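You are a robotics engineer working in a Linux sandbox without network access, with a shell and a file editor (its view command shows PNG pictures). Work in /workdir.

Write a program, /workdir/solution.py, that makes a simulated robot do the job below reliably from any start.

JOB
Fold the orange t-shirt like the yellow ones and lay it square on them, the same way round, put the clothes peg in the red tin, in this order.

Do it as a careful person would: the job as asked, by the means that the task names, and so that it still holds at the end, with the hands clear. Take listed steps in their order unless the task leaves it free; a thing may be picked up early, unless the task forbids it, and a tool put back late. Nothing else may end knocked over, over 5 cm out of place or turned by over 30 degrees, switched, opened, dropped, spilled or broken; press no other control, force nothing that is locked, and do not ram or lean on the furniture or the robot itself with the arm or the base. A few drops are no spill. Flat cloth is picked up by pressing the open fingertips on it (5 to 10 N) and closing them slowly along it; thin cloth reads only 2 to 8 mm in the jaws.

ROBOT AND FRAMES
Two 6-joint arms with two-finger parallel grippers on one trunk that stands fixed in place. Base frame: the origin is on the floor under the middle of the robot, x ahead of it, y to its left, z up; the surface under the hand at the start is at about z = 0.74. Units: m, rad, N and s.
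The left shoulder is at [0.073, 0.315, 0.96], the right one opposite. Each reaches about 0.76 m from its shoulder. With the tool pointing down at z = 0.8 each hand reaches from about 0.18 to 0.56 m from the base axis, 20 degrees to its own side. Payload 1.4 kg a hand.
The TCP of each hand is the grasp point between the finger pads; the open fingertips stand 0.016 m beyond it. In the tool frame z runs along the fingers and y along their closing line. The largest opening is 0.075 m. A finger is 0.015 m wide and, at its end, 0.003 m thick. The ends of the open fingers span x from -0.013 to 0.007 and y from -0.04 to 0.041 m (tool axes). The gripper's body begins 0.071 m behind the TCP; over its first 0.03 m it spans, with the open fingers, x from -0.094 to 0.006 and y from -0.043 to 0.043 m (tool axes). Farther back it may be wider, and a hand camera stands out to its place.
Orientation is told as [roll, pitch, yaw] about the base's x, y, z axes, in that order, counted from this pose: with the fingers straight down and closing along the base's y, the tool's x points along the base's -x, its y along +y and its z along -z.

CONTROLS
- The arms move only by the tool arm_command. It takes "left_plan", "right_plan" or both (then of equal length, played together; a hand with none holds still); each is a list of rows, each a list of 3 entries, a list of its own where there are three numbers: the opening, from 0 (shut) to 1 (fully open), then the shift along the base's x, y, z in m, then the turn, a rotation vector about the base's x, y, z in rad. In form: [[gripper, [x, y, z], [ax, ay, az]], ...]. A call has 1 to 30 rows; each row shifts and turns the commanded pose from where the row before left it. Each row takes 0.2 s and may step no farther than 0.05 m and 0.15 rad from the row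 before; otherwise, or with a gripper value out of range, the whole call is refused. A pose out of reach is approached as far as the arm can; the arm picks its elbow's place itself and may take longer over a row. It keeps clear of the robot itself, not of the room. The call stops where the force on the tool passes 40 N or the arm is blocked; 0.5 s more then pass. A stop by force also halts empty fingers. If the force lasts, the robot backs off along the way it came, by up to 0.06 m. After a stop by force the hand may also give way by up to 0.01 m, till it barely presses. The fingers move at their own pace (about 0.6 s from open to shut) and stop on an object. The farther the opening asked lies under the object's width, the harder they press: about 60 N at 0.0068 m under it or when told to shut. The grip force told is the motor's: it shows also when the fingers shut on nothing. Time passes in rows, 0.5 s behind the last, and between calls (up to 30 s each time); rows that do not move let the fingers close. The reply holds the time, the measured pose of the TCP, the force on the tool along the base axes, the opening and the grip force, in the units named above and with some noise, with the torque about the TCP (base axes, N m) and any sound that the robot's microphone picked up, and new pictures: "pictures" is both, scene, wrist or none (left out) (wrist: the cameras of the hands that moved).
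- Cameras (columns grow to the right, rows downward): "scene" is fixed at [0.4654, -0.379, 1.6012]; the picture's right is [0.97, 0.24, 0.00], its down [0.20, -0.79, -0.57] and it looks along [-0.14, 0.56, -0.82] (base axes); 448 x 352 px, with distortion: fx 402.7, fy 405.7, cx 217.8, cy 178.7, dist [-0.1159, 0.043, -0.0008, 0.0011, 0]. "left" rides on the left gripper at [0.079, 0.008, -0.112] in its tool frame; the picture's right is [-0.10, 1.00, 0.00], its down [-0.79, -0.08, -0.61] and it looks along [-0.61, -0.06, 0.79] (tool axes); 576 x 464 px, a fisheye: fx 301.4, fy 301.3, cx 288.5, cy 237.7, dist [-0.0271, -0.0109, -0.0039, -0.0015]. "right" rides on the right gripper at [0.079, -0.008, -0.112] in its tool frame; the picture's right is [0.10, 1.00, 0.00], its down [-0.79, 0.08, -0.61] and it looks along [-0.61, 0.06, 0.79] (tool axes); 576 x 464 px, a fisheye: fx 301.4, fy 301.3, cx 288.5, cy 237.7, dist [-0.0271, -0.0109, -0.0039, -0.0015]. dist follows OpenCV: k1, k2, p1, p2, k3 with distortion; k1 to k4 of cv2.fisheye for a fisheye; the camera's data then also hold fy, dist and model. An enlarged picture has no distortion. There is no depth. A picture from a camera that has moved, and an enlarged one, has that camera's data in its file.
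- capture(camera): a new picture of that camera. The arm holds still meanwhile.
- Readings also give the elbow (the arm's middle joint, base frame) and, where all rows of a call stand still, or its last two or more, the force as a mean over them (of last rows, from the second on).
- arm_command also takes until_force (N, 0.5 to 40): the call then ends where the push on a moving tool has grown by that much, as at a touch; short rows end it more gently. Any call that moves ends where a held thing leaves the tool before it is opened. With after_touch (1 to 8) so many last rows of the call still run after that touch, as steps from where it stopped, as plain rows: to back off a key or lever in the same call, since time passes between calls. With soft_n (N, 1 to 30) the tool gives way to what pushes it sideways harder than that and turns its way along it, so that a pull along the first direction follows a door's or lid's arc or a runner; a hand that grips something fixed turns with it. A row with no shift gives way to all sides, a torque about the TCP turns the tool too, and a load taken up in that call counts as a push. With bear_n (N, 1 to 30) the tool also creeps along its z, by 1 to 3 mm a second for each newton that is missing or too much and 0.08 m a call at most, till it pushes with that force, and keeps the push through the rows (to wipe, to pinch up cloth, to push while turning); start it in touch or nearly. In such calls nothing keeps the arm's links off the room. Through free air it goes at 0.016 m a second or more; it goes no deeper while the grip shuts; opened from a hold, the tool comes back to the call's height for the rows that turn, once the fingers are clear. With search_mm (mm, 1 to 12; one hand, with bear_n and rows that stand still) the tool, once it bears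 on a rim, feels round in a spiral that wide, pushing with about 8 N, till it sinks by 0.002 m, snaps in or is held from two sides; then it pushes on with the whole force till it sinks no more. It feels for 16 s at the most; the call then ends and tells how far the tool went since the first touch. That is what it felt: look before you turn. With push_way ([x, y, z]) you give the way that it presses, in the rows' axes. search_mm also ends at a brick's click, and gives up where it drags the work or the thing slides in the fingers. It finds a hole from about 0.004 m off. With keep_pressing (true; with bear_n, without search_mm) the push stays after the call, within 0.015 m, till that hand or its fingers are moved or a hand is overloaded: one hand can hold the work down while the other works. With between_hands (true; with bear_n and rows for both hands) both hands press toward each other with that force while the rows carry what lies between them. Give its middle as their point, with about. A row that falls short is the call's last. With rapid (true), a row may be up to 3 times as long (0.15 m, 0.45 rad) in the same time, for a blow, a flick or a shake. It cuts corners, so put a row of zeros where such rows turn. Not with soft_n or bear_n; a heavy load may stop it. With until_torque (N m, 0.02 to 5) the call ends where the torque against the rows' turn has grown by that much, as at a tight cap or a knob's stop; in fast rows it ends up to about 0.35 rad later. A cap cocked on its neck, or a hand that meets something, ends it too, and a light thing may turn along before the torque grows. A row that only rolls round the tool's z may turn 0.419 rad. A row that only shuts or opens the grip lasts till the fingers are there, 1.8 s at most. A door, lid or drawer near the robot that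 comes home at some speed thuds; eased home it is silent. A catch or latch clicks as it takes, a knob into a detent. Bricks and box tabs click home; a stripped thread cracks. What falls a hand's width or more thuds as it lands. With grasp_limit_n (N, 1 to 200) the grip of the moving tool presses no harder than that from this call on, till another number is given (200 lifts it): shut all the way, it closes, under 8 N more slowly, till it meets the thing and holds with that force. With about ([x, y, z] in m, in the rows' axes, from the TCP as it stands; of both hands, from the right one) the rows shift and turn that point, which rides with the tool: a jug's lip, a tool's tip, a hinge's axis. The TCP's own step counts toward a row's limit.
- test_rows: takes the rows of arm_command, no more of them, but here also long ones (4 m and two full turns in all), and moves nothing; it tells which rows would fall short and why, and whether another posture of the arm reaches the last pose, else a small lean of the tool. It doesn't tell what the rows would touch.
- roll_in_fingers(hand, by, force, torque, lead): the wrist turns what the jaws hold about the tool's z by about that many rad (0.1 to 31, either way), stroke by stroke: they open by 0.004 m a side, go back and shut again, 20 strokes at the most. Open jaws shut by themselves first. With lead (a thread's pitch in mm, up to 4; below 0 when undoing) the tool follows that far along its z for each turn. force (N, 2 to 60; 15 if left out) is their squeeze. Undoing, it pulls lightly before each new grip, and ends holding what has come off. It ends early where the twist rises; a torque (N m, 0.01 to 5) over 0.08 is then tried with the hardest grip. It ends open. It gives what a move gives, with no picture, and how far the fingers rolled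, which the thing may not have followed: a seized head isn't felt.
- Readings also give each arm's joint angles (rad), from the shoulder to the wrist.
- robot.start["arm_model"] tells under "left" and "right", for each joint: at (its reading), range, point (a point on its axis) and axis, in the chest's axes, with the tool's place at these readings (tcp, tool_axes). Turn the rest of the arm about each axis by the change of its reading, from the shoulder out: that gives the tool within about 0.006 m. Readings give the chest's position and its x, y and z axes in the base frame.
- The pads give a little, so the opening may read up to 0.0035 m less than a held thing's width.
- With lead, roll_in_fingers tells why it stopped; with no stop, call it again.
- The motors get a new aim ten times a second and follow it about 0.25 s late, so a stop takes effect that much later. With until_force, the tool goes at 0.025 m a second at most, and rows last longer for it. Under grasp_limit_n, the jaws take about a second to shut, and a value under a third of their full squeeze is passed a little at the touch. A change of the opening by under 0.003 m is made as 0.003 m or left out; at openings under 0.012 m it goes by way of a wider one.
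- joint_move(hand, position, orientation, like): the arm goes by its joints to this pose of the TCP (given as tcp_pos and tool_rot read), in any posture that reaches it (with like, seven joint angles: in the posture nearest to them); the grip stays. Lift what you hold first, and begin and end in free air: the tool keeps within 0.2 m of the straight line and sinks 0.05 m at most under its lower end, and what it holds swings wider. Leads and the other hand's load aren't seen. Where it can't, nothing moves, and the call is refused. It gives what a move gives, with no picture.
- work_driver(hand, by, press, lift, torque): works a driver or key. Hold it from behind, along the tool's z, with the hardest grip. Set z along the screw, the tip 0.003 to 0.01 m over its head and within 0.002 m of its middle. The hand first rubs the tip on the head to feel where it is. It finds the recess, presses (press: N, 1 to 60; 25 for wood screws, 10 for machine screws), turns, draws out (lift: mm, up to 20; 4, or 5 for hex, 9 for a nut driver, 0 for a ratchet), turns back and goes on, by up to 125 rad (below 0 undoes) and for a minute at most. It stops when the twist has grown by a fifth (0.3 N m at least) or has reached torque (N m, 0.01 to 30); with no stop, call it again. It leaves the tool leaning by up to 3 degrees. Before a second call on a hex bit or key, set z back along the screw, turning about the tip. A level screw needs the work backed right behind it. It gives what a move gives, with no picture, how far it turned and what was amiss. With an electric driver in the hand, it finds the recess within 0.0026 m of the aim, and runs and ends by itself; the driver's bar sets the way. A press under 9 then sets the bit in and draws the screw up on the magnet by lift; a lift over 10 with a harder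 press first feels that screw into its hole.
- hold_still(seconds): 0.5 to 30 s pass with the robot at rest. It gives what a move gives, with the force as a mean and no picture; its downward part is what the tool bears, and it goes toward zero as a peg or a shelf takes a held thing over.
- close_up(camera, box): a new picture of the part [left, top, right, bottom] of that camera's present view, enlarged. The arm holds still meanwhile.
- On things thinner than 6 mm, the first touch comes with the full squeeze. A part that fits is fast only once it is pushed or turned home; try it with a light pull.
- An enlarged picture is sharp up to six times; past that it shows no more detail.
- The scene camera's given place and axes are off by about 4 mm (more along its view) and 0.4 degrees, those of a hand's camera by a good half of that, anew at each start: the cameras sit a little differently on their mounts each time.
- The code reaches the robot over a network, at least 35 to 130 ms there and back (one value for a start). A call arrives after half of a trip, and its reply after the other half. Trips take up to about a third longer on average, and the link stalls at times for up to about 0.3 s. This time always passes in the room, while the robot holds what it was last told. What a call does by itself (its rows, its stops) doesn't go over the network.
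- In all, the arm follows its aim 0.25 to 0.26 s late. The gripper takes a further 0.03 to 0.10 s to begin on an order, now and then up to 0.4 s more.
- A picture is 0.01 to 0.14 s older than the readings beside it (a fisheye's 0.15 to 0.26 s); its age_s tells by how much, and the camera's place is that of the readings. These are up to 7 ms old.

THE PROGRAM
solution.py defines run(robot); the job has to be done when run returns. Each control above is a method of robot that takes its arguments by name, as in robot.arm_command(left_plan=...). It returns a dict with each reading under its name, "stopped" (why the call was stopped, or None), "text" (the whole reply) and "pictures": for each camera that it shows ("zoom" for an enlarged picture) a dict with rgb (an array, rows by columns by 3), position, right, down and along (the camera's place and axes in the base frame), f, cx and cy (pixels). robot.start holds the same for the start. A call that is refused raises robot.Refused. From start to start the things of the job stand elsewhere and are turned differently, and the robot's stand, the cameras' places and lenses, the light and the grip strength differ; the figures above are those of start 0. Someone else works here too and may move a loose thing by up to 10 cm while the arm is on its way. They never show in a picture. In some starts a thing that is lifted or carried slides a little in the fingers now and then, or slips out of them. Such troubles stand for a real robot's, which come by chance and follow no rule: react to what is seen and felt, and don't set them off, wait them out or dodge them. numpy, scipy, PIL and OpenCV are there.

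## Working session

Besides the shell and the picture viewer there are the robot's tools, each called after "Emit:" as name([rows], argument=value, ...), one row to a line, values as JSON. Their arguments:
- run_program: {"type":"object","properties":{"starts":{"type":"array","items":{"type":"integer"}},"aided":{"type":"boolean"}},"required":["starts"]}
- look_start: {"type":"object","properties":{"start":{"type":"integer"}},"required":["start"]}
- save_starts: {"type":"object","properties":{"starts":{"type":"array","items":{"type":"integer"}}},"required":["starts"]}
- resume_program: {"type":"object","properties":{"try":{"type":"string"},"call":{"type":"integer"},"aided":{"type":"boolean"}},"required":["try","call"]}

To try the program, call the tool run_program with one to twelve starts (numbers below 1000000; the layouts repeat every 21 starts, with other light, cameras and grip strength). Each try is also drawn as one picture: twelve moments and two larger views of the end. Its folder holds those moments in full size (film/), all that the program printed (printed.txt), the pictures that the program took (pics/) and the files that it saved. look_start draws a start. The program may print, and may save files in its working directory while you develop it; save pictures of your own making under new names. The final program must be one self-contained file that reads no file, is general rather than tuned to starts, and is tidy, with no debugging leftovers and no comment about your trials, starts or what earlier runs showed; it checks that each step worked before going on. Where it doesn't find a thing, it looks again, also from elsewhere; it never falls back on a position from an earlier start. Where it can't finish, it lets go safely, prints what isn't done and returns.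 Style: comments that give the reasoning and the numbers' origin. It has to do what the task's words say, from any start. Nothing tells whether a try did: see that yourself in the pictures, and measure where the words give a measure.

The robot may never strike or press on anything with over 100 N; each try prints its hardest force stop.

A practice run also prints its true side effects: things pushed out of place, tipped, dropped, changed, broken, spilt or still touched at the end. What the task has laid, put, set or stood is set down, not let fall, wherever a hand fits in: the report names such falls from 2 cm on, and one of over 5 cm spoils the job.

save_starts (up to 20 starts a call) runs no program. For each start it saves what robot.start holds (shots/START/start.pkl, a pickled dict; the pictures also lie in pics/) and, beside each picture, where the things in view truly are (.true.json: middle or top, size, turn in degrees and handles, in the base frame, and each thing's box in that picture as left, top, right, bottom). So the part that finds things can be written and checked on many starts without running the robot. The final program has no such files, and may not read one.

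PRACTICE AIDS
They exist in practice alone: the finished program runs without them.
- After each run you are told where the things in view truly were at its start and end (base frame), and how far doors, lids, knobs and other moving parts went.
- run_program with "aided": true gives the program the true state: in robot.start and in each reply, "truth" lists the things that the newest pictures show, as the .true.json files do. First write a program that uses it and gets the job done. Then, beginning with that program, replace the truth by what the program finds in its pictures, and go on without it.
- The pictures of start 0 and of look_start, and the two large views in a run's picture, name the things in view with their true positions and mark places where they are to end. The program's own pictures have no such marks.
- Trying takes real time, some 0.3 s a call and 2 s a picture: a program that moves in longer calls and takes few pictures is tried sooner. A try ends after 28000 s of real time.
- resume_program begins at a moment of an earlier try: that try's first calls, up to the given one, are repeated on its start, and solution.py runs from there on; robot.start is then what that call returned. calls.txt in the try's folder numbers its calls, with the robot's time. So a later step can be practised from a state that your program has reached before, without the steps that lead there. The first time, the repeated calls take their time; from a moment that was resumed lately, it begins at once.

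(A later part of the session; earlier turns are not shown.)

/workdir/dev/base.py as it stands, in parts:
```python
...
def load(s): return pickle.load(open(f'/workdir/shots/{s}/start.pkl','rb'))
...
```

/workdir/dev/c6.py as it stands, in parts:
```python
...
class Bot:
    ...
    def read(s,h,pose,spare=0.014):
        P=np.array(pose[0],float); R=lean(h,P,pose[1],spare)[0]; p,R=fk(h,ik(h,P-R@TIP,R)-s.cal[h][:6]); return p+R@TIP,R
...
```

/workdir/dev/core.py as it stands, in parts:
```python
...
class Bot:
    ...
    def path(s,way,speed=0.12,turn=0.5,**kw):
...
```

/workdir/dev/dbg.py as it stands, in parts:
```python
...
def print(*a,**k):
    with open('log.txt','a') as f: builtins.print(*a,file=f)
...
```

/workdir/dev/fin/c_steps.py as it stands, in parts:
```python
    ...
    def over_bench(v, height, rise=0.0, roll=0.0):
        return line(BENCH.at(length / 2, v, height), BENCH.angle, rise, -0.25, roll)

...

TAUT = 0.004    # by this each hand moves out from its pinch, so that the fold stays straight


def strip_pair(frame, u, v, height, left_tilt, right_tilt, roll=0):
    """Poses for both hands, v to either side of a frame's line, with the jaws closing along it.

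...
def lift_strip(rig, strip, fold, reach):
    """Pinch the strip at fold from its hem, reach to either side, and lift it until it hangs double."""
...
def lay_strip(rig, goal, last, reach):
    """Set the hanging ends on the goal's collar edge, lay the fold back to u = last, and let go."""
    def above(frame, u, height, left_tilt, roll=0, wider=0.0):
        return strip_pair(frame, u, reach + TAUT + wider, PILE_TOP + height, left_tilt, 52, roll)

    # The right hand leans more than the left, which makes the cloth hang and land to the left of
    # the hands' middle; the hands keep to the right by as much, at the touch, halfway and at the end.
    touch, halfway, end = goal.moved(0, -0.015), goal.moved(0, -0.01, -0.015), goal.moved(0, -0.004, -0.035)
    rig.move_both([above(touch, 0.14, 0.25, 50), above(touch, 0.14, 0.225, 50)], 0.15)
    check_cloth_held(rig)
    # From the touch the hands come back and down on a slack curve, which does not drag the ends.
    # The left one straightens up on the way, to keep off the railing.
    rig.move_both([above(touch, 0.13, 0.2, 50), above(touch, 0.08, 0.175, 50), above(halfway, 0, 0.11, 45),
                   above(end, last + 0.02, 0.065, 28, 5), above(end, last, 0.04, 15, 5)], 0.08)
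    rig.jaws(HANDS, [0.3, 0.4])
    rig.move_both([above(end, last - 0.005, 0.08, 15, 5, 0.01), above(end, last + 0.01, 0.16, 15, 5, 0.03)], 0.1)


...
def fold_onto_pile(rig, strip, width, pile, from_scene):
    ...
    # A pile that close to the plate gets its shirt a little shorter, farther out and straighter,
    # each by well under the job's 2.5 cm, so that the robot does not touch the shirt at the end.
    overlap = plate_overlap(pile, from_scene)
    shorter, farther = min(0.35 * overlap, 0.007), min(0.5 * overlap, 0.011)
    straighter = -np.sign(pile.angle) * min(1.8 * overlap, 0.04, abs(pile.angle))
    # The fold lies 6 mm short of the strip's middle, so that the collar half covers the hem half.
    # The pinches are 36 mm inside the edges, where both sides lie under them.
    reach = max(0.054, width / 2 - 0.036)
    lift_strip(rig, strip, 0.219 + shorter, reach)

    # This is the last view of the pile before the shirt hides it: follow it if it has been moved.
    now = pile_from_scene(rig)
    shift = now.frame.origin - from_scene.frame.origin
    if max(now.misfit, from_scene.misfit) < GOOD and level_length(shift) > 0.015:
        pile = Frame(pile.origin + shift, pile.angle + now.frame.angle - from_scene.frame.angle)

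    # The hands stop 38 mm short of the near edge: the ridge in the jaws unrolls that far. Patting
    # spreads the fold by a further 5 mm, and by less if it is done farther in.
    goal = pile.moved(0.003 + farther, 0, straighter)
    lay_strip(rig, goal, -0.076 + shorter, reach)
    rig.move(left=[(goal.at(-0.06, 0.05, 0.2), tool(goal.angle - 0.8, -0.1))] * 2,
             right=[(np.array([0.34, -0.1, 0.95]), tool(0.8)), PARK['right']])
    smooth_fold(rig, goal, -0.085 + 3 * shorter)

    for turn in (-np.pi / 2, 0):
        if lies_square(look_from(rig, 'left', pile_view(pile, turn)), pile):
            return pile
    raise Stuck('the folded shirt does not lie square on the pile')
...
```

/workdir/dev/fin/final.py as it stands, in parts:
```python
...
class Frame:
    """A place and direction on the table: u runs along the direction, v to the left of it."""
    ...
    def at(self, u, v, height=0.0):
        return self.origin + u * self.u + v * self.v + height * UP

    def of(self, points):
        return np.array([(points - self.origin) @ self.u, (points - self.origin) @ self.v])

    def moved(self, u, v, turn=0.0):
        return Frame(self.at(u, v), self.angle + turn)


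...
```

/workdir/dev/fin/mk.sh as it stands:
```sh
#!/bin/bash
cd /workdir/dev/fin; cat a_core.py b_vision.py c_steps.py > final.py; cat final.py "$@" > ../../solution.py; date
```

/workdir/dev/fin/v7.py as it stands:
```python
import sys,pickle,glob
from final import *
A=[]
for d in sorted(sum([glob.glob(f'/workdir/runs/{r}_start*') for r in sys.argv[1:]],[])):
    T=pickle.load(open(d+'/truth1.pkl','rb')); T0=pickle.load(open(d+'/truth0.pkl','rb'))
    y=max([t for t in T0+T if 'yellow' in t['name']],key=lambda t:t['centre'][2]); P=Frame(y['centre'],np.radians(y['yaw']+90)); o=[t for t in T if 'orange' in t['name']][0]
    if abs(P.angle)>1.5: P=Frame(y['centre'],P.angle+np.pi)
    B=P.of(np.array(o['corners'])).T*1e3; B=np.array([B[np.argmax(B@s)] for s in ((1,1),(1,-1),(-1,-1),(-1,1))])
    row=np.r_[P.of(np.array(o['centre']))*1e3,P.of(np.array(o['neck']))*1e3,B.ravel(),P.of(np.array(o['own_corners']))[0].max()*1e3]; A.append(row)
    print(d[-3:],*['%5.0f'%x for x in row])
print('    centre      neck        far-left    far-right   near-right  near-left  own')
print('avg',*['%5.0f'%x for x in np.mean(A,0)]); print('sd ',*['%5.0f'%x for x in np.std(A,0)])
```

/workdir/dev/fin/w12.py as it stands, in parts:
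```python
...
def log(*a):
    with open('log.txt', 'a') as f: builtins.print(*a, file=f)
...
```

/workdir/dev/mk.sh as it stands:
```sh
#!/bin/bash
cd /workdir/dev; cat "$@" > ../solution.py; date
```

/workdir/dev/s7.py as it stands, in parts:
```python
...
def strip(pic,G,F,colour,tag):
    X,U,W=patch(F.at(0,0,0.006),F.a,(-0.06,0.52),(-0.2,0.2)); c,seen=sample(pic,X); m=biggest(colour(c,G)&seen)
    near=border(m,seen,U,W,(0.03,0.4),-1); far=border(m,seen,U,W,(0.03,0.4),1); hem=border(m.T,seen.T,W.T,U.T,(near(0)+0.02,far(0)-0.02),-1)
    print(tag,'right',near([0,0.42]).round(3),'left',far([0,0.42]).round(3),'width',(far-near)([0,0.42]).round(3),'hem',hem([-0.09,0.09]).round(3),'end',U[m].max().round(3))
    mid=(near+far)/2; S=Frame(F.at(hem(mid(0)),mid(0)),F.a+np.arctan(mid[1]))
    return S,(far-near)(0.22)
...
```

```bash
cd /workdir/dev/fin; python3 q4.py 034; python3 v7.py 034; python3 v6.py 034 > /dev/null; sed -n '/^def strip_pair/,/^def pile_from_scene/p' c_steps.py
```

```text
034 365 P hem   23 -153  mid   18 -149  sh   21 -145  sun  309  -92  sunL  113 sunR   53  | packet L   88 R  -99 w  187 sunL  129 sunR   58
034 366 Q hem   19 -153  mid   20 -150  sh   31 -146  sun  301  -76  sunL  107 sunR   70  | packet L  103 R  -84 w  187 sunL  121 sunR   66
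034 367 P hem   22 -154  mid   20 -151  sh   23 -152  sun  313  -88  sunL  111 sunR   64  | packet L   90 R -101 w  191 sunL  119 sunR   72
034 368 Q hem   31 -148  mid   28 -157  sh   25 -152  sun  301  -84  sunL  109 sunR   68  | packet L   95 R  -91 w  186 sunL  129 sunR   57
034 369 P hem   15 -152  mid   16 -149  sh   23 -147  sun  304  -89  sunL  112 sunR   58  | packet L   91 R -102 w  193 sunL  123 sunR   70
034 370 Q hem   20 -150  mid   22 -146  sh   29 -141  sun  303  -88  sunL  117 sunR   53  | packet L   87 R -102 w  189 sunL  137 sunR   52
034 371 Q hem   19 -154  mid   19 -147  sh   25 -142  sun  305  -89  sunL  114 sunR   53  | packet L   79 R  -96 w  175 sunL  120 sunR   55
034 372 Q hem   20 -153  mid   19 -155  sh   20 -150  sun  309  -90  sunL  110 sunR   60  | packet L   96 R  -87 w  183 sunL  124 sunR   59
034 373 Q hem   12 -154  mid   17 -145  sh   24 -139  sun  305  -89  sunL  113 sunR   50  | packet L   92 R  -86 w  178 sunL  128 sunR   50
034 374 P hem   20 -151  mid   21 -151  sh   25 -148  sun  310  -80  sunL  105 sunR   68  | packet L   91 R -100 w  191 sunL  116 sunR   75
034 381 Q hem   27 -146  mid   24 -145  sh   30 -146  sun  312  -86  sunL  116 sunR   60  | packet L   78 R  -97 w  175 sunL  122 sunR   53
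034 383 P hem   19 -147  mid   21 -145  sh   27 -142  sun  311  -84  sunL  111 sunR   58  | packet L   91 R -108 w  199 sunL  131 sunR   68
365    -7    -5   102   -19   102    78   102   -99  -111   -83  -105    68    92
366    -4     7   106    23    96   103   107   -78   -99   -79   -95    87    85
367    -2    -2   109    -5   102    85    99   -94   -90   -79   -97    82   108
368    -3    -2   112    -4   103    92   115   -74  -101   -93  -103    79    89
369    -7    -4    99   -13    99    86    93  -103  -115   -70  -100    80    89
370    -4    -8   106   -32   104    67    95  -109   -99   -92   -99    74    99
371     7    -6   111   -22   110    71   107  -100   -90   -85   -87    70   103
372    -9     2   105    -2   101    90   105   -81  -104   -83  -105    82    80
373    -0    -2   114   -13   109    85   112   -84   -99   -82  -100    68    93
374   -13    -8   100    -1    91    87    89  -102  -113   -84  -110    76    83
381     3    -8   108   -23   108    76   106  -102   -98   -80   -87    77    93
383     3    -6   112   -16   101    84    95  -104   -86   -95   -96    63   111
    centre      neck        far-left    far-right   near-right  near-left  own
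avg    -3    -3   107   -11   102    84   102   -94  -101   -84   -99    75    94
sd      5     4     5    14     5     9     8    11     9     7     7     7     9
def strip_pair(frame, u, v, height, left_tilt, right_tilt, roll=0):
    """Poses for both hands, v to either side of a frame's line, with the jaws closing along it.

    The fingers lean in by the tilts, which keeps the hands' bodies apart. Where reach or the plate
    demand it, a hand twists toward the line's direction, rolls about the fold or (the right one)
    leans in more, as little as will do. Angles are in degrees.
    """
    poses = []
    for hand, side, tilt, more in (('left', 1, left_tilt, [0]), ('right', -1, right_tilt, np.arange(0, 31, 2))):
        tip = frame.at(u, side * v, height)
        twists, rolls, tilts = np.radians(combinations(np.arange(-10, 71, 2), np.arange(-20, 31, 2.5), more))
        options = (rot(np.outer(np.radians(roll) + rolls, frame.v))
                   @ rot(np.outer(frame.angle - side * (np.pi / 2 - twists), UP))
                   @ rot(np.outer(np.radians(tilt) + tilts, [0, -1, 0])) @ DOWN)
        cost = (twists ** 2 + 0.4 * rolls ** 2 + 0.6 * tilts ** 2 + 1e3 * strain(hand, tip, options, 0.016)
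                + 100 * np.maximum(0, 0.02 + clash(tip, options, hand_points(0), [PLATE])))
        poses.append((tip, options[np.argmin(cost)]))
    return poses


def pile_from_scene(rig):
```

View /workdir/dev/o.png

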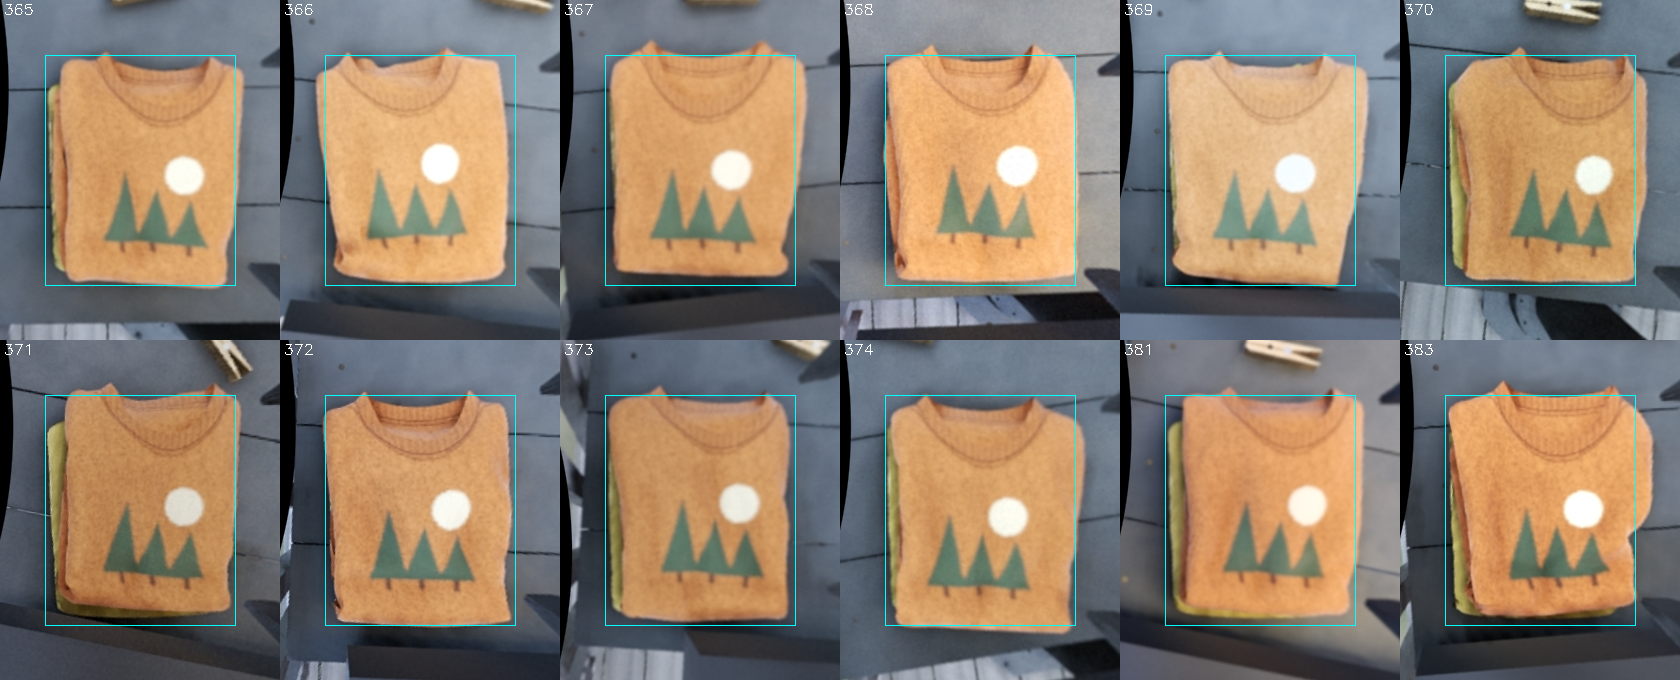

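```bash
cd /workdir/dev/fin; python3 - <<'E'
import pickle
from final import *
for s in (370,368):
    T0=pickle.load(open(f'/workdir/runs/034_start{s}/truth0.pkl','rb')); T=pickle.load(open(f'/workdir/runs/034_start{s}/truth1.pkl','rb'))
    for t in T0+T:
        if 'shirt' in t['name']: print(s,{k:v for k,v in t.items() if k not in ('box','pixels')})
E
```

```text
370 {'name': 'orange t-shirt', 'centre': [0.562, -0.14, 0.742], 'corners': [[0.348, 0.049, 0.742], [0.315, -0.283, 0.742], [0.652, -0.402, 0.743], [0.701, 0.1, 0.743]], 'top_z': 0.748, 'own_corners': [[0.348, 0.049, 0.742], [0.315, -0.283, 0.742], [0.652, -0.402, 0.743], [0.701, 0.1, 0.743]], 'lies_open': 1.0, 'neck': [0.764, -0.159, 0.742]}
370 {'name': 'folded yellow t-shirt', 'centre': [0.364, 0.279, 0.771], 'size': [0.189, 0.229, 0.021], 'yaw': -85.0, 'tilt': 0, 'foot_top_z': [0.761, 0.782]}
370 {'name': 'folded yellow t-shirt', 'centre': [0.377, 0.275, 0.75], 'size': [0.189, 0.229, 0.021], 'yaw': -88.0, 'tilt': 0, 'foot_top_z': [0.738, 0.762]}
370 {'name': 'orange t-shirt', 'centre': [0.361, 0.271, 0.794], 'corners': [[0.462, 0.355, 0.796], [0.259, 0.344, 0.798], [0.273, 0.179, 0.799], [0.468, 0.179, 0.78]], 'top_z': 0.82, 'own_corners': [[0.446, 0.309, 0.79], [0.464, 0.272, 0.786], [0.404, 0.33, 0.793], [0.434, 0.24, 0.803]], 'lies_open': 0.27, 'neck': [0.472, 0.256, 0.79]}
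370 {'name': 'folded yellow t-shirt', 'centre': [0.364, 0.279, 0.771], 'size': [0.189, 0.229, 0.021], 'yaw': -85.0, 'tilt': 0, 'foot_top_z': [0.761, 0.782]}
370 {'name': 'folded yellow t-shirt', 'centre': [0.377, 0.275, 0.75], 'size': [0.189, 0.229, 0.021], 'yaw': -88.0, 'tilt': 0, 'foot_top_z': [0.738, 0.762]}
368 {'name': 'orange t-shirt', 'centre': [0.503, -0.158, 0.742], 'corners': [[0.506, 0.119, 0.743], [0.224, -0.1, 0.742], [0.358, -0.404, 0.742], [0.709, -0.343, 0.743]], 'top_z': 0.749, 'own_corners': [[0.224, -0.1, 0.742], [0.358, -0.404, 0.742], [0.709, -0.343, 0.743], [0.506, 0.119, 0.743]], 'lies_open': 1.0, 'neck': [0.688, -0.077, 0.742]}
368 {'name': 'folded yellow t-shirt', 'centre': [0.314, 0.307, 0.771], 'size': [0.189, 0.229, 0.021], 'yaw': -93.0, 'tilt': 0, 'foot_top_z': [0.761, 0.782]}
368 {'name': 'folded yellow t-shirt', 'centre': [0.324, 0.296, 0.75], 'size': [0.189, 0.229, 0.021], 'yaw': -95.0, 'tilt': 0, 'foot_top_z': [0.738, 0.762]}
368 {'name': 'orange t-shirt', 'centre': [0.311, 0.305, 0.796], 'corners': [[0.215, 0.391, 0.797], [0.208, 0.219, 0.793], [0.425, 0.227, 0.793], [0.422, 0.393, 0.791]], 'top_z': 0.818, 'own_corners': [[0.398, 0.34, 0.789], [0.401, 0.271, 0.791], [0.356, 0.288, 0.791], [0.364, 0.249, 0.805]], 'lies_open': 0.28, 'neck': [0.426, 0.297, 0.782]}
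368 {'name': 'folded yellow t-shirt', 'centre': [0.314, 0.307, 0.771], 'size': [0.189, 0.229, 0.021], 'yaw': -93.0, 'tilt': 0, 'foot_top_z': [0.761, 0.782]}
368 {'name': 'folded yellow t-shirt', 'centre': [0.324, 0.296, 0.75], 'size': [0.189, 0.229, 0.021], 'yaw': -95.0, 'tilt': 0, 'foot_top_z': [0.738, 0.762]}
```

```bash
cd /workdir/dev/fin; cat > r1.py <<'E'
import sys,pickle,glob,re,os
from final import *
rows=[]
for d in sorted(sum([glob.glob(f'/workdir/runs/{r}_start*') for r in sys.argv[1:]],[])):
    if not os.path.exists(d+'/ex.pkl'): continue
    E=pickle.load(open(d+'/ex.pkl','rb'))
    if 'strip_frame' not in E or 'over' not in E: continue
    S=Frame(*E['strip_frame']); G=Frame(*E['goal'])
    L=open(d+'/log.txt').read().split('\n')
    i=[k for k,l in enumerate(L) if 'lift_strip' in l]
    P=lambda l:[np.array(eval(x))/1e3 for x in re.findall(r' [lr](\[\d+,-?\d+,\d{3,4}\])',l)]
    seg=[P(l) for l in L[i[0]+1:i[-1]] if len(P(l))==2]
    press,shut=seg[1],seg[2]
    du=lambda p:(S.of(p[0])[0]-S.of(p[1])[0])*1e3
    T=pickle.load(open(d+'/truth1.pkl','rb')); T0=pickle.load(open(d+'/truth0.pkl','rb'))
    y=max([t for t in T0+T if 'yellow' in t['name']],key=lambda t:t['centre'][2]); Pl=Frame(y['centre'],np.radians(y['yaw']+90)); o=[t for t in T if 'orange' in t['name']][0]
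    if abs(Pl.angle)>1.5: Pl=Frame(y['centre'],Pl.angle+np.pi)
    hm=lambda tag:(E[tag+'_hands'][0][0]+E[tag+'_hands'][1][0])/2
    dz=lambda tag:(E[tag+'_hands'][0][0]-E[tag+'_hands'][1][0])[2]*1e3
    ns=S.of(np.array(E['strip']['neck']))[1]*1e3
    nh=(S.of(np.array(E['hang']['neck']))-S.of(hm('hang')))[1]*1e3
    no=(G.of(np.array(E['over']['neck']))-G.of(hm('over')))[1]*1e3
    co=(G.of(np.array(E['over']['centre']))-G.of(hm('over')))[1]*1e3
    nf=Pl.of(np.array(o['neck']))[1]*1e3
    ge=Pl.of(G.origin)[1]*1e3; ga=np.degrees(G.angle-Pl.angle)
    r=[du(press),du(shut),dz('hang'),dz('over'),ns,nh,no,co,G.of(np.array(E['over']['neck']))[1]*1e3,ge,ga,nf]; rows.append(r)
    print(d[-12:],E['var'],*['%6.1f'%x for x in r])
print(' '*14,*['%6s'%n for n in 'duP duS dzH dzO nstrip nhang nover cover noverG goalv goala nfin'.split()])
A=np.array(rows); print(' '*14,*['%6.1f'%x for x in A.mean(0)]); print(' '*14,*['%6.1f'%x for x in A.std(0)]); print(' '*14,*['%6.2f'%x for x in np.corrcoef(A.T)[-1]])
E
python3 r1.py 032 033 034
```

```text
034_start365 P   -1.8   -0.9   -1.1    1.6    4.7   -3.6    9.6    9.3   -4.0   -4.7    0.9  -19.5
034_start366 Q   -0.5   -2.7   -1.2    3.8    6.1   18.3   33.6   -1.3   28.2   10.4    0.4   23.3
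034_start367 P   -4.6   -2.4   -1.1   -2.8   -7.2   -9.7    2.1   -3.8  -11.9    5.9    2.0   -4.6
034_start368 Q   -7.5   -0.8    3.8    4.2   -2.7  -10.6   -3.3   -6.3   -8.6   -0.6    0.7   -4.1
034_start369 P   -1.5    0.0   -0.5    1.8   -6.9   -2.4   14.2    2.3   -0.1    2.9   -0.6  -12.7
034_start370 Q   -1.5   -2.5   -0.7    3.3    3.2  -27.5   -5.1    8.7  -10.0   -8.6    0.2  -32.3
034_start371 Q   -1.7   -0.7    1.8    5.6   17.6   13.3   27.2   13.8   22.5  -10.2   -2.8  -21.6
034_start372 Q   -4.6   -3.1   -2.3   -2.5  -15.0  -17.4  -12.0  -10.9  -19.8    7.1    0.4   -1.5
034_start373 Q    0.1   -0.8   -1.4   11.6   -5.9    2.1   18.5    4.0   12.4   -0.4    1.4  -13.0
034_start374 P   -2.4   -2.5   -3.4    5.2   10.1    6.1   26.4    3.3   10.5   -3.6    1.3   -0.9
034_start381 Q   -1.3   -0.9   -0.6    1.8   13.3   -4.2    6.2    4.5    3.2   -3.1   -1.6  -23.0
034_start383 P   -0.4    0.3   -0.4    2.6    6.8  -12.6   -4.4    4.8  -16.8   -1.6    0.8  -16.3
                  duP    duS    dzH    dzO nstrip  nhang  nover  cover noverG  goalv  goala   nfin
                 -2.3   -1.4   -0.6    3.0    2.0   -4.0    9.4    2.4    0.5   -0.5    0.3  -10.5
                  2.1    1.1    1.8    3.6    9.2   12.3   14.1    6.7   14.7    5.9    1.3   13.8
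                -0.20  -0.45  -0.19  -0.09  -0.24   0.50   0.37  -0.63   0.32   0.81   0.38   1.00
```

```bash
cd /workdir/dev/fin; cat > r2.py <<'E'
import sys,pickle,glob,re,os
from final import *
rows=[];names=[]
def FF(s):
    x,y,a=map(float,re.search(r'F\(([-\d.]+),([-\d.]+),([-\d.]+)\)',s).groups()); return Frame((x,y),np.radians(a))
for d in sorted(sum([glob.glob(f'/workdir/runs/{r}_start*') for r in sys.argv[1:]],[])):
    try:
        L=open(d+'/log.txt').read().split('\n')
        T=pickle.load(open(d+'/truth1.pkl','rb')); T0=pickle.load(open(d+'/truth0.pkl','rb'))
        y=max([t for t in T0+T if 'yellow' in t['name']],key=lambda t:t['centre'][2]); Pl=Frame(y['centre'],np.radians(y['yaw']+90)); o=[t for t in T if 'orange' in t['name']][0]
    except Exception as e: continue
    if abs(Pl.angle)>1.5: Pl=Frame(y['centre'],Pl.angle+np.pi)
    o0=[t for t in T0 if 'orange' in t['name']][0]
    sh_s=FF([l for l in L if 'fit_shirt' in l][0]); sh_a=FF([l for l in L if 'solve_errors' in l][-1])
    fp=[FF(l) for l in L if 'fit_pile' in l]; ps,pw=fp[0],fp[-2]
    off=sh_a.at(0.23,0)-sh_s.at(0.23,0)
    B=Pl.of(np.array(o['corners'])).T*1e3; B=np.array([B[np.argmax(B@s)] for s in ((1,1),(1,-1),(-1,-1),(-1,1))])
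    c=Pl.of(np.array(o['centre']))*1e3; n=Pl.of(np.array(o['neck']))*1e3
    ew=Pl.of(pw.origin)*1e3; es=Pl.of(ps.origin)*1e3; eo=Pl.of(ps.origin+off)*1e3
    ea=(sh_a.at(0.439,0)-np.array(o0['neck']))*1e3
    rows.append([*ew,*es,*eo,*ea[:2],np.degrees(pw.angle-Pl.angle),np.degrees(ps.angle-Pl.angle),*c,n[1],n[1]-c[1],B[:2,1].mean()-B[2:,1].mean(),Pl.origin[0]*1e3,Pl.origin[1]*1e3,np.degrees(Pl.angle)]); names.append(d[-12:])
A=np.array(rows); N='wu wv su sv ou ov ax ay wa sa cu cv nv n-c far-near px py pa'.split()
print(len(A),' '*7,*['%6s'%n for n in N]); print('mean      ',*['%6.1f'%x for x in A.mean(0)]); print('sd        ',*['%6.1f'%x for x in A.std(0)])
run=np.array([n[:3] for n in names]); Z=A.copy()
for r in set(run): Z[run==r]-=Z[run==r].mean(0)
C=np.corrcoef(Z.T)
for k in (10,11,12,13,14): print('%-10s'%N[k],*['%6.2f'%x for x in C[k]])
for k,cols in ((10,[0,2]),(10,[0,4]),(11,[1,3]),(11,[1,5]),(12,[1,5,8,9,17]),(13,[1,5,8,9,17])):
    b=np.linalg.lstsq(Z[:,cols],Z[:,k],rcond=None)[0]; print(N[k],dict(zip([N[c] for c in cols],b.round(2).tolist())),Z[:,k].std().round(1),(Z[:,k]-Z[:,cols]@b).std().round(1))
E
python3 r2.py 027 028 029 030 031 032 033 034
```

```text
60             wu     wv     su     sv     ou     ov     ax     ay     wa     sa     cu     cv     nv    n-c far-near     px     py     pa
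mean          0.1   -0.7    0.7   -2.9    4.0   -2.7   -1.9   -3.4    0.1   -0.2   -3.8   -2.7   -4.5   -1.7    1.5  310.2  319.9    1.8
sd            7.0    5.4   31.3   24.2   31.3   26.8    6.7    8.6    1.2    5.6    5.8    4.6   11.8   10.7    9.7   28.5   41.0    7.2
cu           0.19  -0.43   0.03   0.07  -0.09  -0.10  -0.29  -0.53  -0.44   0.12   1.00   0.00  -0.39  -0.43  -0.12  -0.42  -0.08   0.44
cv          -0.19   0.55   0.09   0.38   0.32   0.41   0.14   0.42   0.13  -0.30   0.00   1.00   0.41   0.00   0.18  -0.39   0.43   0.24
nv          -0.19   0.48  -0.06   0.01   0.06   0.12   0.19   0.48   0.26  -0.20  -0.39   0.41   1.00   0.91   0.47  -0.06   0.15  -0.30
n-c         -0.13   0.28  -0.11  -0.15  -0.07  -0.05   0.15   0.34   0.23  -0.09  -0.43   0.00   0.91   1.00   0.44   0.10  -0.03  -0.44
far-near     0.08  -0.01   0.04  -0.04   0.07   0.03   0.05   0.10   0.24  -0.10  -0.12   0.18   0.47   0.44   1.00   0.16   0.27  -0.33
cu {'wu': 0.14, 'su': -0.0} 5.0 4.9
cu {'wu': 0.14, 'ou': -0.02} 5.0 4.9
cv {'wv': 0.43, 'sv': 0.06} 4.5 3.5
cv {'wv': 0.4, 'ov': 0.04} 4.5 3.7
nv {'wv': 0.99, 'ov': -0.04, 'wa': -0.18, 'sa': -0.32, 'pa': -0.4} 11.2 9.2
n-c {'wv': 0.54, 'ov': -0.06, 'wa': 0.01, 'sa': -0.21, 'pa': -0.56} 10.2 8.7
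```

```bash
cd /workdir/dev/fin; cat >> r2.py <<'E'
ok=(abs(A[:,2])<25)&(abs(A[:,3])<25)
for n,a in zip(names,A):
    if not ok[names.index(n)]: print(n,a.round(),[l for l in open('/workdir/runs/'+n+'/log.txt') if 'fit_pile' in l])
B=A[ok]; print('mean      ',*['%6.1f'%x for x in B.mean(0)]); print('sd        ',*['%6.1f'%x for x in B.std(0)])
Z=Z[ok]; Z-=Z.mean(0)
for k,cols in ((10,[0,2]),(10,[0,4]),(11,[1,3]),(11,[1,5]),(12,[1,3,8,9,17]),(13,[1,3,8,9,17])):
    b=np.linalg.lstsq(Z[:,cols],Z[:,k],rcond=None)[0]; print(N[k],dict(zip([N[c] for c in cols],b.round(2).tolist())),Z[:,k].std().round(1),(Z[:,k]-Z[:,cols]@b).std().round(1))
for w in (0,0.3,0.5,0.7,1):
    d=w*(Z[:,3]-Z[:,1]); print(w,'cv',(Z[:,11]+d).std().round(1),'nv',(Z[:,12]+d).std().round(1),'cu',(Z[:,10]+w*(Z[:,2]-Z[:,0])).std().round(1))
E
python3 r2.py 027 028 029 030 031 032 033 034 | tail -22
```

```text
cu {'wu': 0.14, 'ou': -0.02} 5.0 4.9
cv {'wv': 0.43, 'sv': 0.06} 4.5 3.5
cv {'wv': 0.4, 'ov': 0.04} 4.5 3.7
nv {'wv': 0.99, 'ov': -0.04, 'wa': -0.18, 'sa': -0.32, 'pa': -0.4} 11.2 9.2
n-c {'wv': 0.54, 'ov': -0.06, 'wa': 0.01, 'sa': -0.21, 'pa': -0.56} 10.2 8.7
027_start311 [   1.   -2. -211. -166. -217. -166.   -1.   -2.    2.   -1.  -11.  -10.
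    2.   12.   -2.  340.  304.  -11.] ['   fit_pile F(0.101,0.181,-11.5) m=1.35\n', '   fit_pile F(0.345,0.301,-10.9) m=0.05\n', '   fit_pile F(0.341,0.302,-9.2) m=0.05\n', '   fit_pile F(0.378,0.518,17.2) m=1.43\n']
031_start330 [-13.   7. -91.  65.  75. 113.  -6.   7.   2. -42.  -6.   7.  12.   4.
   8. 298. 367.   3.] ['   fit_pile F(0.204,0.427,-39.5) m=0.89\n', '   fit_pile F(0.291,0.372,17.2) m=0.16\n', '   fit_pile F(0.285,0.373,4.6) m=0.06\n', '   fit_pile F(0.304,0.363,3.4) m=0.16\n']
mean          0.3   -0.8    5.9   -1.3    6.6   -1.9   -1.8   -3.6    0.0    0.5   -3.7   -2.8   -4.9   -2.1    1.4  309.9  319.4    2.0
sd            6.9    5.4    8.4    8.0    8.7    7.0    6.8    8.6    1.2    1.0    5.8    4.3   11.7   10.7    9.8   28.7   41.1    7.1
cu {'wu': 0.16, 'su': -0.1} 5.0 4.9
cu {'wu': 0.22, 'ou': -0.15} 5.0 4.7
cv {'wv': 0.41, 'sv': 0.1} 4.4 3.6
cv {'wv': 0.45, 'ov': -0.01} 4.4 3.7
nv {'wv': 0.92, 'sv': -0.12, 'wa': 0.2, 'sa': -1.44, 'pa': -0.39} 11.2 9.2
n-c {'wv': 0.49, 'sv': -0.2, 'wa': 0.21, 'sa': -1.22, 'pa': -0.53} 10.3 8.7
0 cv 4.4 nv 11.2 cu 5.0
0.3 cv 5.4 nv 10.9 cu 5.3
0.5 cv 6.8 nv 11.2 cu 6.6
0.7 cv 8.5 nv 11.9 cu 8.2
1 cv 11.3 nv 13.4 cu 11.2
```

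```bash
cd /workdir/dev/fin; diff c_steps_run31.py c_steps.py; python3 q4.py 031 2>/dev/null | cut -c1-200
```

```text
122c122
< HEM, SHOULDER = np.array([0.03, 0.087]), np.array([0.40, 0.087])
---
> HEM, SHOULDER = np.array([0.03, 0.086]), np.array([0.40, 0.086])
228,231c228,231
<     # At 0.35 m the right half of the body and its sleeve, 0.347 m from the pinches, hang free.
<     top = BENCH.at(length / 2 - 0.02, 0.02)
<     lift = [line(start + (top - start) * k + (0.1 + 0.25 * k) * UP, angle + (BENCH.angle - angle) * k,
<                  0.05 * k, -0.3 + 0.05 * k, -0.5 * (1 - k)) for k in (0.25, 0.5, 0.75, 1)]
---
>     # With the shoulder at 0.355 m the right side hangs free: its sleeve reaches 0.325 m down.
>     top = BENCH.at(length / 2 - 0.03, 0.045)
>     lift = [line(start + (top - start) * k + (0.1 + 0.235 * k) * UP, angle + (BENCH.angle - angle) * k,
>                  0.04 * k, -0.3 + 0.05 * k, -0.5 * (1 - k)) for k in (0.25, 0.5, 0.75, 1)]
235,239c235,240
<     # Going down to the right lays the right side out on the table, its sleeve trailing to the left.
<     # The turning point fixes the right fold: what still hangs there, 0.16 m, and the round of the
<     # fold become the strip's top. The left hand rolls outward, out of the right arm's way.
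<     rig.move_both([over_bench(-0.04, 0.31, 0.03), over_bench(-0.125, 0.235, 0.01, -0.3),
<                    over_bench(-0.2, 0.16, 0, -0.45)], 0.1)
---
>     # Going down to the right lays the right side out on the table. The hands go farther sideways than
>     # down, most of all as the sleeve lands, so that it trails flat to the left and does not buckle.
>     # The turning point fixes the right fold: what still hangs there, and the round of the fold, become
>     # the strip's top. The left hand rolls outward, out of the right arm's way.
>     rig.move_both([line(top + 0.315 * UP, BENCH.angle, 0.04, -0.25, 0), over_bench(-0.025, 0.29, 0.03),
>                    over_bench(-0.11, 0.225, 0.01, -0.3), over_bench(-0.181, 0.153, 0, -0.45)], 0.1)
242c243
<     rig.move_both([over_bench(-0.17, 0.155, 0, -0.35), over_bench(-0.08, 0.09, 0, -0.1),
---
>     rig.move_both([over_bench(-0.155, 0.147, 0, -0.35), over_bench(-0.073, 0.086, 0, -0.1),
031 316 - hem   20 -159  mid   19 -164  sh   22 -156  sun  314  -91  sunL  113 sunR   65  | packet L  100 R -101 w  201 sunL  127 sunR   74
031 317 - hem   19 -168  mid   17 -166  sh   21 -160  sun  304  -94  sunL  115 sunR   66  | packet L   93 R  -94 w  187 sunL  117 sunR   70
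031 318 - hem   22 -172  mid   24 -172  sh   28 -163  sun  306  -87  sunL  115 sunR   76  | packet L  101 R -119 w  220 sunL  122 sunR   98
031 320 - hem   23 -173  mid   23 -175  sh   28 -168  sun  304  -86  sunL  114 sunR   82  | packet L  106 R -118 w  224 sunL  132 sunR   92
031 322 - hem   15 -174  mid   15 -164  sh   20 -156  sun  307  -93  sunL  113 sunR   63  | packet L   95 R  -93 w  188 sunL  126 sunR   62
031 324 - hem   20 -170  mid   24 -172  sh   27 -176  sun  301  -87  sunL  114 sunR   89  | packet L  111 R -122 w  233 sunL  122 sunR  111
031 328 - hem   14 -169  mid   21 -168  sh   29 -163  sun  296  -87  sunL  116 sunR   76  | packet L   91 R -126 w  217 sunL  122 sunR   95
031 329 - hem   28 -168  mid   22 -166  sh   26 -161  sun  304  -91  sunL  117 sunR   70  | packet L   95 R  -96 w  191 sunL  124 sunR   67
031 330 - hem   14 -174  mid   15 -174  sh   20 -168  sun  307  -93  sunL  113 sunR   75  | packet L  112 R -102 w  214 sunL  129 sunR   85
031 331 - hem   11 -174  mid   15 -157  sh   23 -148  sun  306  -88  sunL  111 sunR   60  | packet L   95 R  -86 w  181 sunL  123 sunR   58
031 332 - hem   21 -171  mid   21 -176  sh   24 -168  sun  309  -89  sunL  113 sunR   79  | packet L  105 R -118 w  223 sunL  122 sunR  101
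031 335 - hem   21 -167  mid   21 -164  sh   24 -150  sun  312  -85  sunL  109 sunR   65  | packet L   95 R  -97 w  192 sunL  130 sunR   62
```

```bash
cd /workdir/dev/fin; python3 - <<'E'
import re
s=open('c_steps.py').read()
s=s.replace("over_bench(-0.181, 0.153, 0, -0.45)","over_bench(-0.185, 0.155, 0, -0.45)")
s=s.replace("over_bench(-0.155, 0.147, 0, -0.35), over_bench(-0.073, 0.086, 0, -0.1)","over_bench(-0.158, 0.149, 0, -0.35), over_bench(-0.075, 0.087, 0, -0.1)")
s=s.replace("""TAUT = 0.004    # by this each hand moves out from its pinch, so that the fold stays straight
""","""TAUT = 0.004    # by this each hand moves out from its pinch, so that the fold stays straight
# The pinches lie this far to the left of the strip's middle. The right one then holds the outer
# flap, the shirt's right side, nearer to its free edge, so that its sleeve does not swing out.
OFF_MIDDLE = 0.01
""")
s=s.replace("""    touch, halfway, end = goal.moved(0, -0.015), goal.moved(0, -0.01, -0.015), goal.moved(0, -0.004, -0.035)
""","""    touch, halfway, end = goal.moved(0, -0.01), goal.moved(0, -0.006, -0.015), goal.moved(0, 0, -0.035)
""")
s=s.replace("""    # the hands' middle; the hands keep to the right by as much, at the touch, halfway and at the end.
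""","""    # the hands' middle; the hands keep to the right by as much, at the touch and halfway.
""")
s=s.replace("lift_strip(rig, strip, 0.219 + shorter, reach)","lift_strip(rig, strip.moved(0, OFF_MIDDLE), 0.219 + shorter, reach)")
s=s.replace("lay_strip(rig, goal, -0.076 + shorter, reach)","lay_strip(rig, goal.moved(0, OFF_MIDDLE), -0.076 + shorter, reach)")
open('c_steps.py','w').write(s)
E
./mk.sh w1.py
python3 - <<'E'
import json,glob
for s in range(21):
    for f in glob.glob(f'/workdir/shots/{s}/pics/*scene.true.json'):
        T=json.load(open(f)); T=T if isinstance(T,list) else T.get('things',T)
        y=max([t for t in T if 'yellow' in t['name']],key=lambda t:t['centre'][2]); print(s,y['centre'],y['yaw']+90,[ (t['name'][:9],t['centre'][:2]) for t in T if 'shirt' not in t['name']])
E
```

```text
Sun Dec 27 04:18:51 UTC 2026Traceback (most recent call last):
  File "<stdin>", line 5, in <module>
KeyError: 'centre'
```

```bash
cd /workdir; python3 - <<'E'
import json,glob
for s in range(21):
    for f in glob.glob(f'/workdir/shots/{s}/pics/*scene.true.json'):
        T=json.load(open(f)); T=T if isinstance(T,list) else T.get('things',T)
        if s==0: print(T)
        c=lambda t:t.get('centre') or t.get('middle') or t.get('top') or t.get('position')
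        Y=[t for t in T if 'yellow' in t['name'] and c(t)]
        if not Y: print(s,'none');continue
        y=max(Y,key=lambda t:c(t)[2]); print(s,c(y),y['yaw']+90,[ (t['name'][:9],c(t)[:2]) for t in T if 'shirt' not in t['name'] and c(t)])
E
```

```text
[{'name': 'orange t-shirt', 'centre': [0.459, -0.08, 0.742], 'corners': [[0.547, 0.182, 0.743], [0.212, 0.061, 0.742], [0.246, -0.27, 0.742], [0.599, -0.319, 0.743]], 'top_z': 0.749, 'own_corners': [[0.212, 0.061, 0.742], [0.246, -0.27, 0.742], [0.599, -0.319, 0.743], [0.547, 0.182, 0.743]], 'lies_open': 1.0, 'neck': [0.661, -0.06, 0.742], 'box': [126, 200, 353, 365]}, {'name': 'clothes peg', 'centre': [0.518, 0.334, 0.747], 'size': [0.084, 0.017, 0.015], 'yaw': -96.0, 'tilt': 0, 'foot_top_z': [0.74, 0.755], 'box': [295, 140, 308, 168]}, {'name': 'peg tin', 'top': [0.615, 0.255, 0.744], 'size': [0.134, 0.094], 'yaw': -107.0}, {'name': 'folded yellow t-shirt', 'centre': [0.304, 0.364, 0.771], 'size': [0.189, 0.229, 0.021], 'yaw': -80.0, 'tilt': 0, 'foot_top_z': [0.761, 0.782], 'box': [189, 100, 268, 155]}, {'name': 'folded yellow t-shirt', 'centre': [0.318, 0.364, 0.75], 'size': [0.189, 0.229, 0.021], 'yaw': -83.0, 'tilt': 0, 'foot_top_z': [0.738, 0.762], 'box': [242, 119, 271, 163]}]
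0 [0.304, 0.364, 0.771] 10.0 [('clothes p', [0.518, 0.334]), ('peg tin', [0.615, 0.255])]
1 [0.341, 0.342, 0.771] -16.0 [('clothes p', [0.537, 0.368]), ('peg tin', [0.653, 0.319])]
2 [0.284, 0.352, 0.771] 1.0 [('clothes p', [0.53, 0.397]), ('peg tin', [0.693, 0.199])]
3 [0.292, 0.279, 0.771] 11.0 [('clothes p', [0.474, 0.278]), ('peg tin', [0.592, 0.255])]
4 [0.336, 0.309, 0.771] 2.0 [('clothes p', [0.515, 0.396]), ('peg tin', [0.668, 0.339])]
5 [0.286, 0.307, 0.771] -5.0 [('clothes p', [0.502, 0.163]), ('peg tin', [0.635, 0.218])]
6 [0.305, 0.282, 0.771] 8.0 [('clothes p', [0.486, 0.206]), ('peg tin', [0.637, 0.212])]
7 [0.356, 0.293, 0.771] 6.0 [('clothes p', [0.524, 0.334]), ('peg tin', [0.736, 0.279])]
8 [0.347, 0.293, 0.771] -2.0 [('clothes p', [0.554, 0.269]), ('peg tin', [0.667, 0.286])]
9 [0.304, 0.319, 0.771] 7.0 [('clothes p', [0.514, 0.224]), ('peg tin', [0.643, 0.215])]
10 [0.291, 0.293, 0.771] -6.0 [('clothes p', [0.485, 0.236]), ('peg tin', [0.586, 0.319]), ('red tin', [0.586, 0.319])]
11 [0.314, 0.307, 0.771] -3.0 [('clothes p', [0.539, 0.258]), ('peg tin', [0.679, 0.31]), ('red tin', [0.679, 0.31])]
12 [0.285, 0.295, 0.771] 1.0 [('clothes p', [0.519, 0.378]), ('peg tin', [0.628, 0.169]), ('red tin', [0.628, 0.169])]
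13 [0.364, 0.279, 0.771] 5.0 [('clothes p', [0.548, 0.263]), ('peg tin', [0.697, 0.346])]
14 [0.278, 0.315, 0.771] 11.0 [('clothes p', [0.482, 0.249]), ('peg tin', [0.688, 0.339]), ('porch pos', [0.32, -0.475]), ('porch pos', [0.24, -0.475]), ('chimney', [0.42, -0.475])]
15 [0.298, 0.367, 0.771] 3.0 [('clothes p', [0.546, 0.249]), ('peg tin', [0.69, 0.288])]
16 [0.28, 0.427, 0.771] 2.0 [('clothes p', [0.477, 0.303]), ('peg tin', [0.59, 0.252])]
17 [0.34, 0.304, 0.771] -11.0 [('clothes p', [0.557, 0.347]), ('peg tin', [0.752, 0.306])]
18 [0.293, 0.322, 0.771] 6.0 [('clothes p', [0.522, 0.289]), ('peg tin', [0.672, 0.353])]
19 [0.336, 0.322, 0.771] -4.0 [('clothes p', [0.558, 0.218]), ('peg tin', [0.669, 0.301])]
20 [0.29, 0.401, 0.771] 12.0 [('clothes p', [0.495, 0.338]), ('peg tin', [0.62, 0.365])]
```

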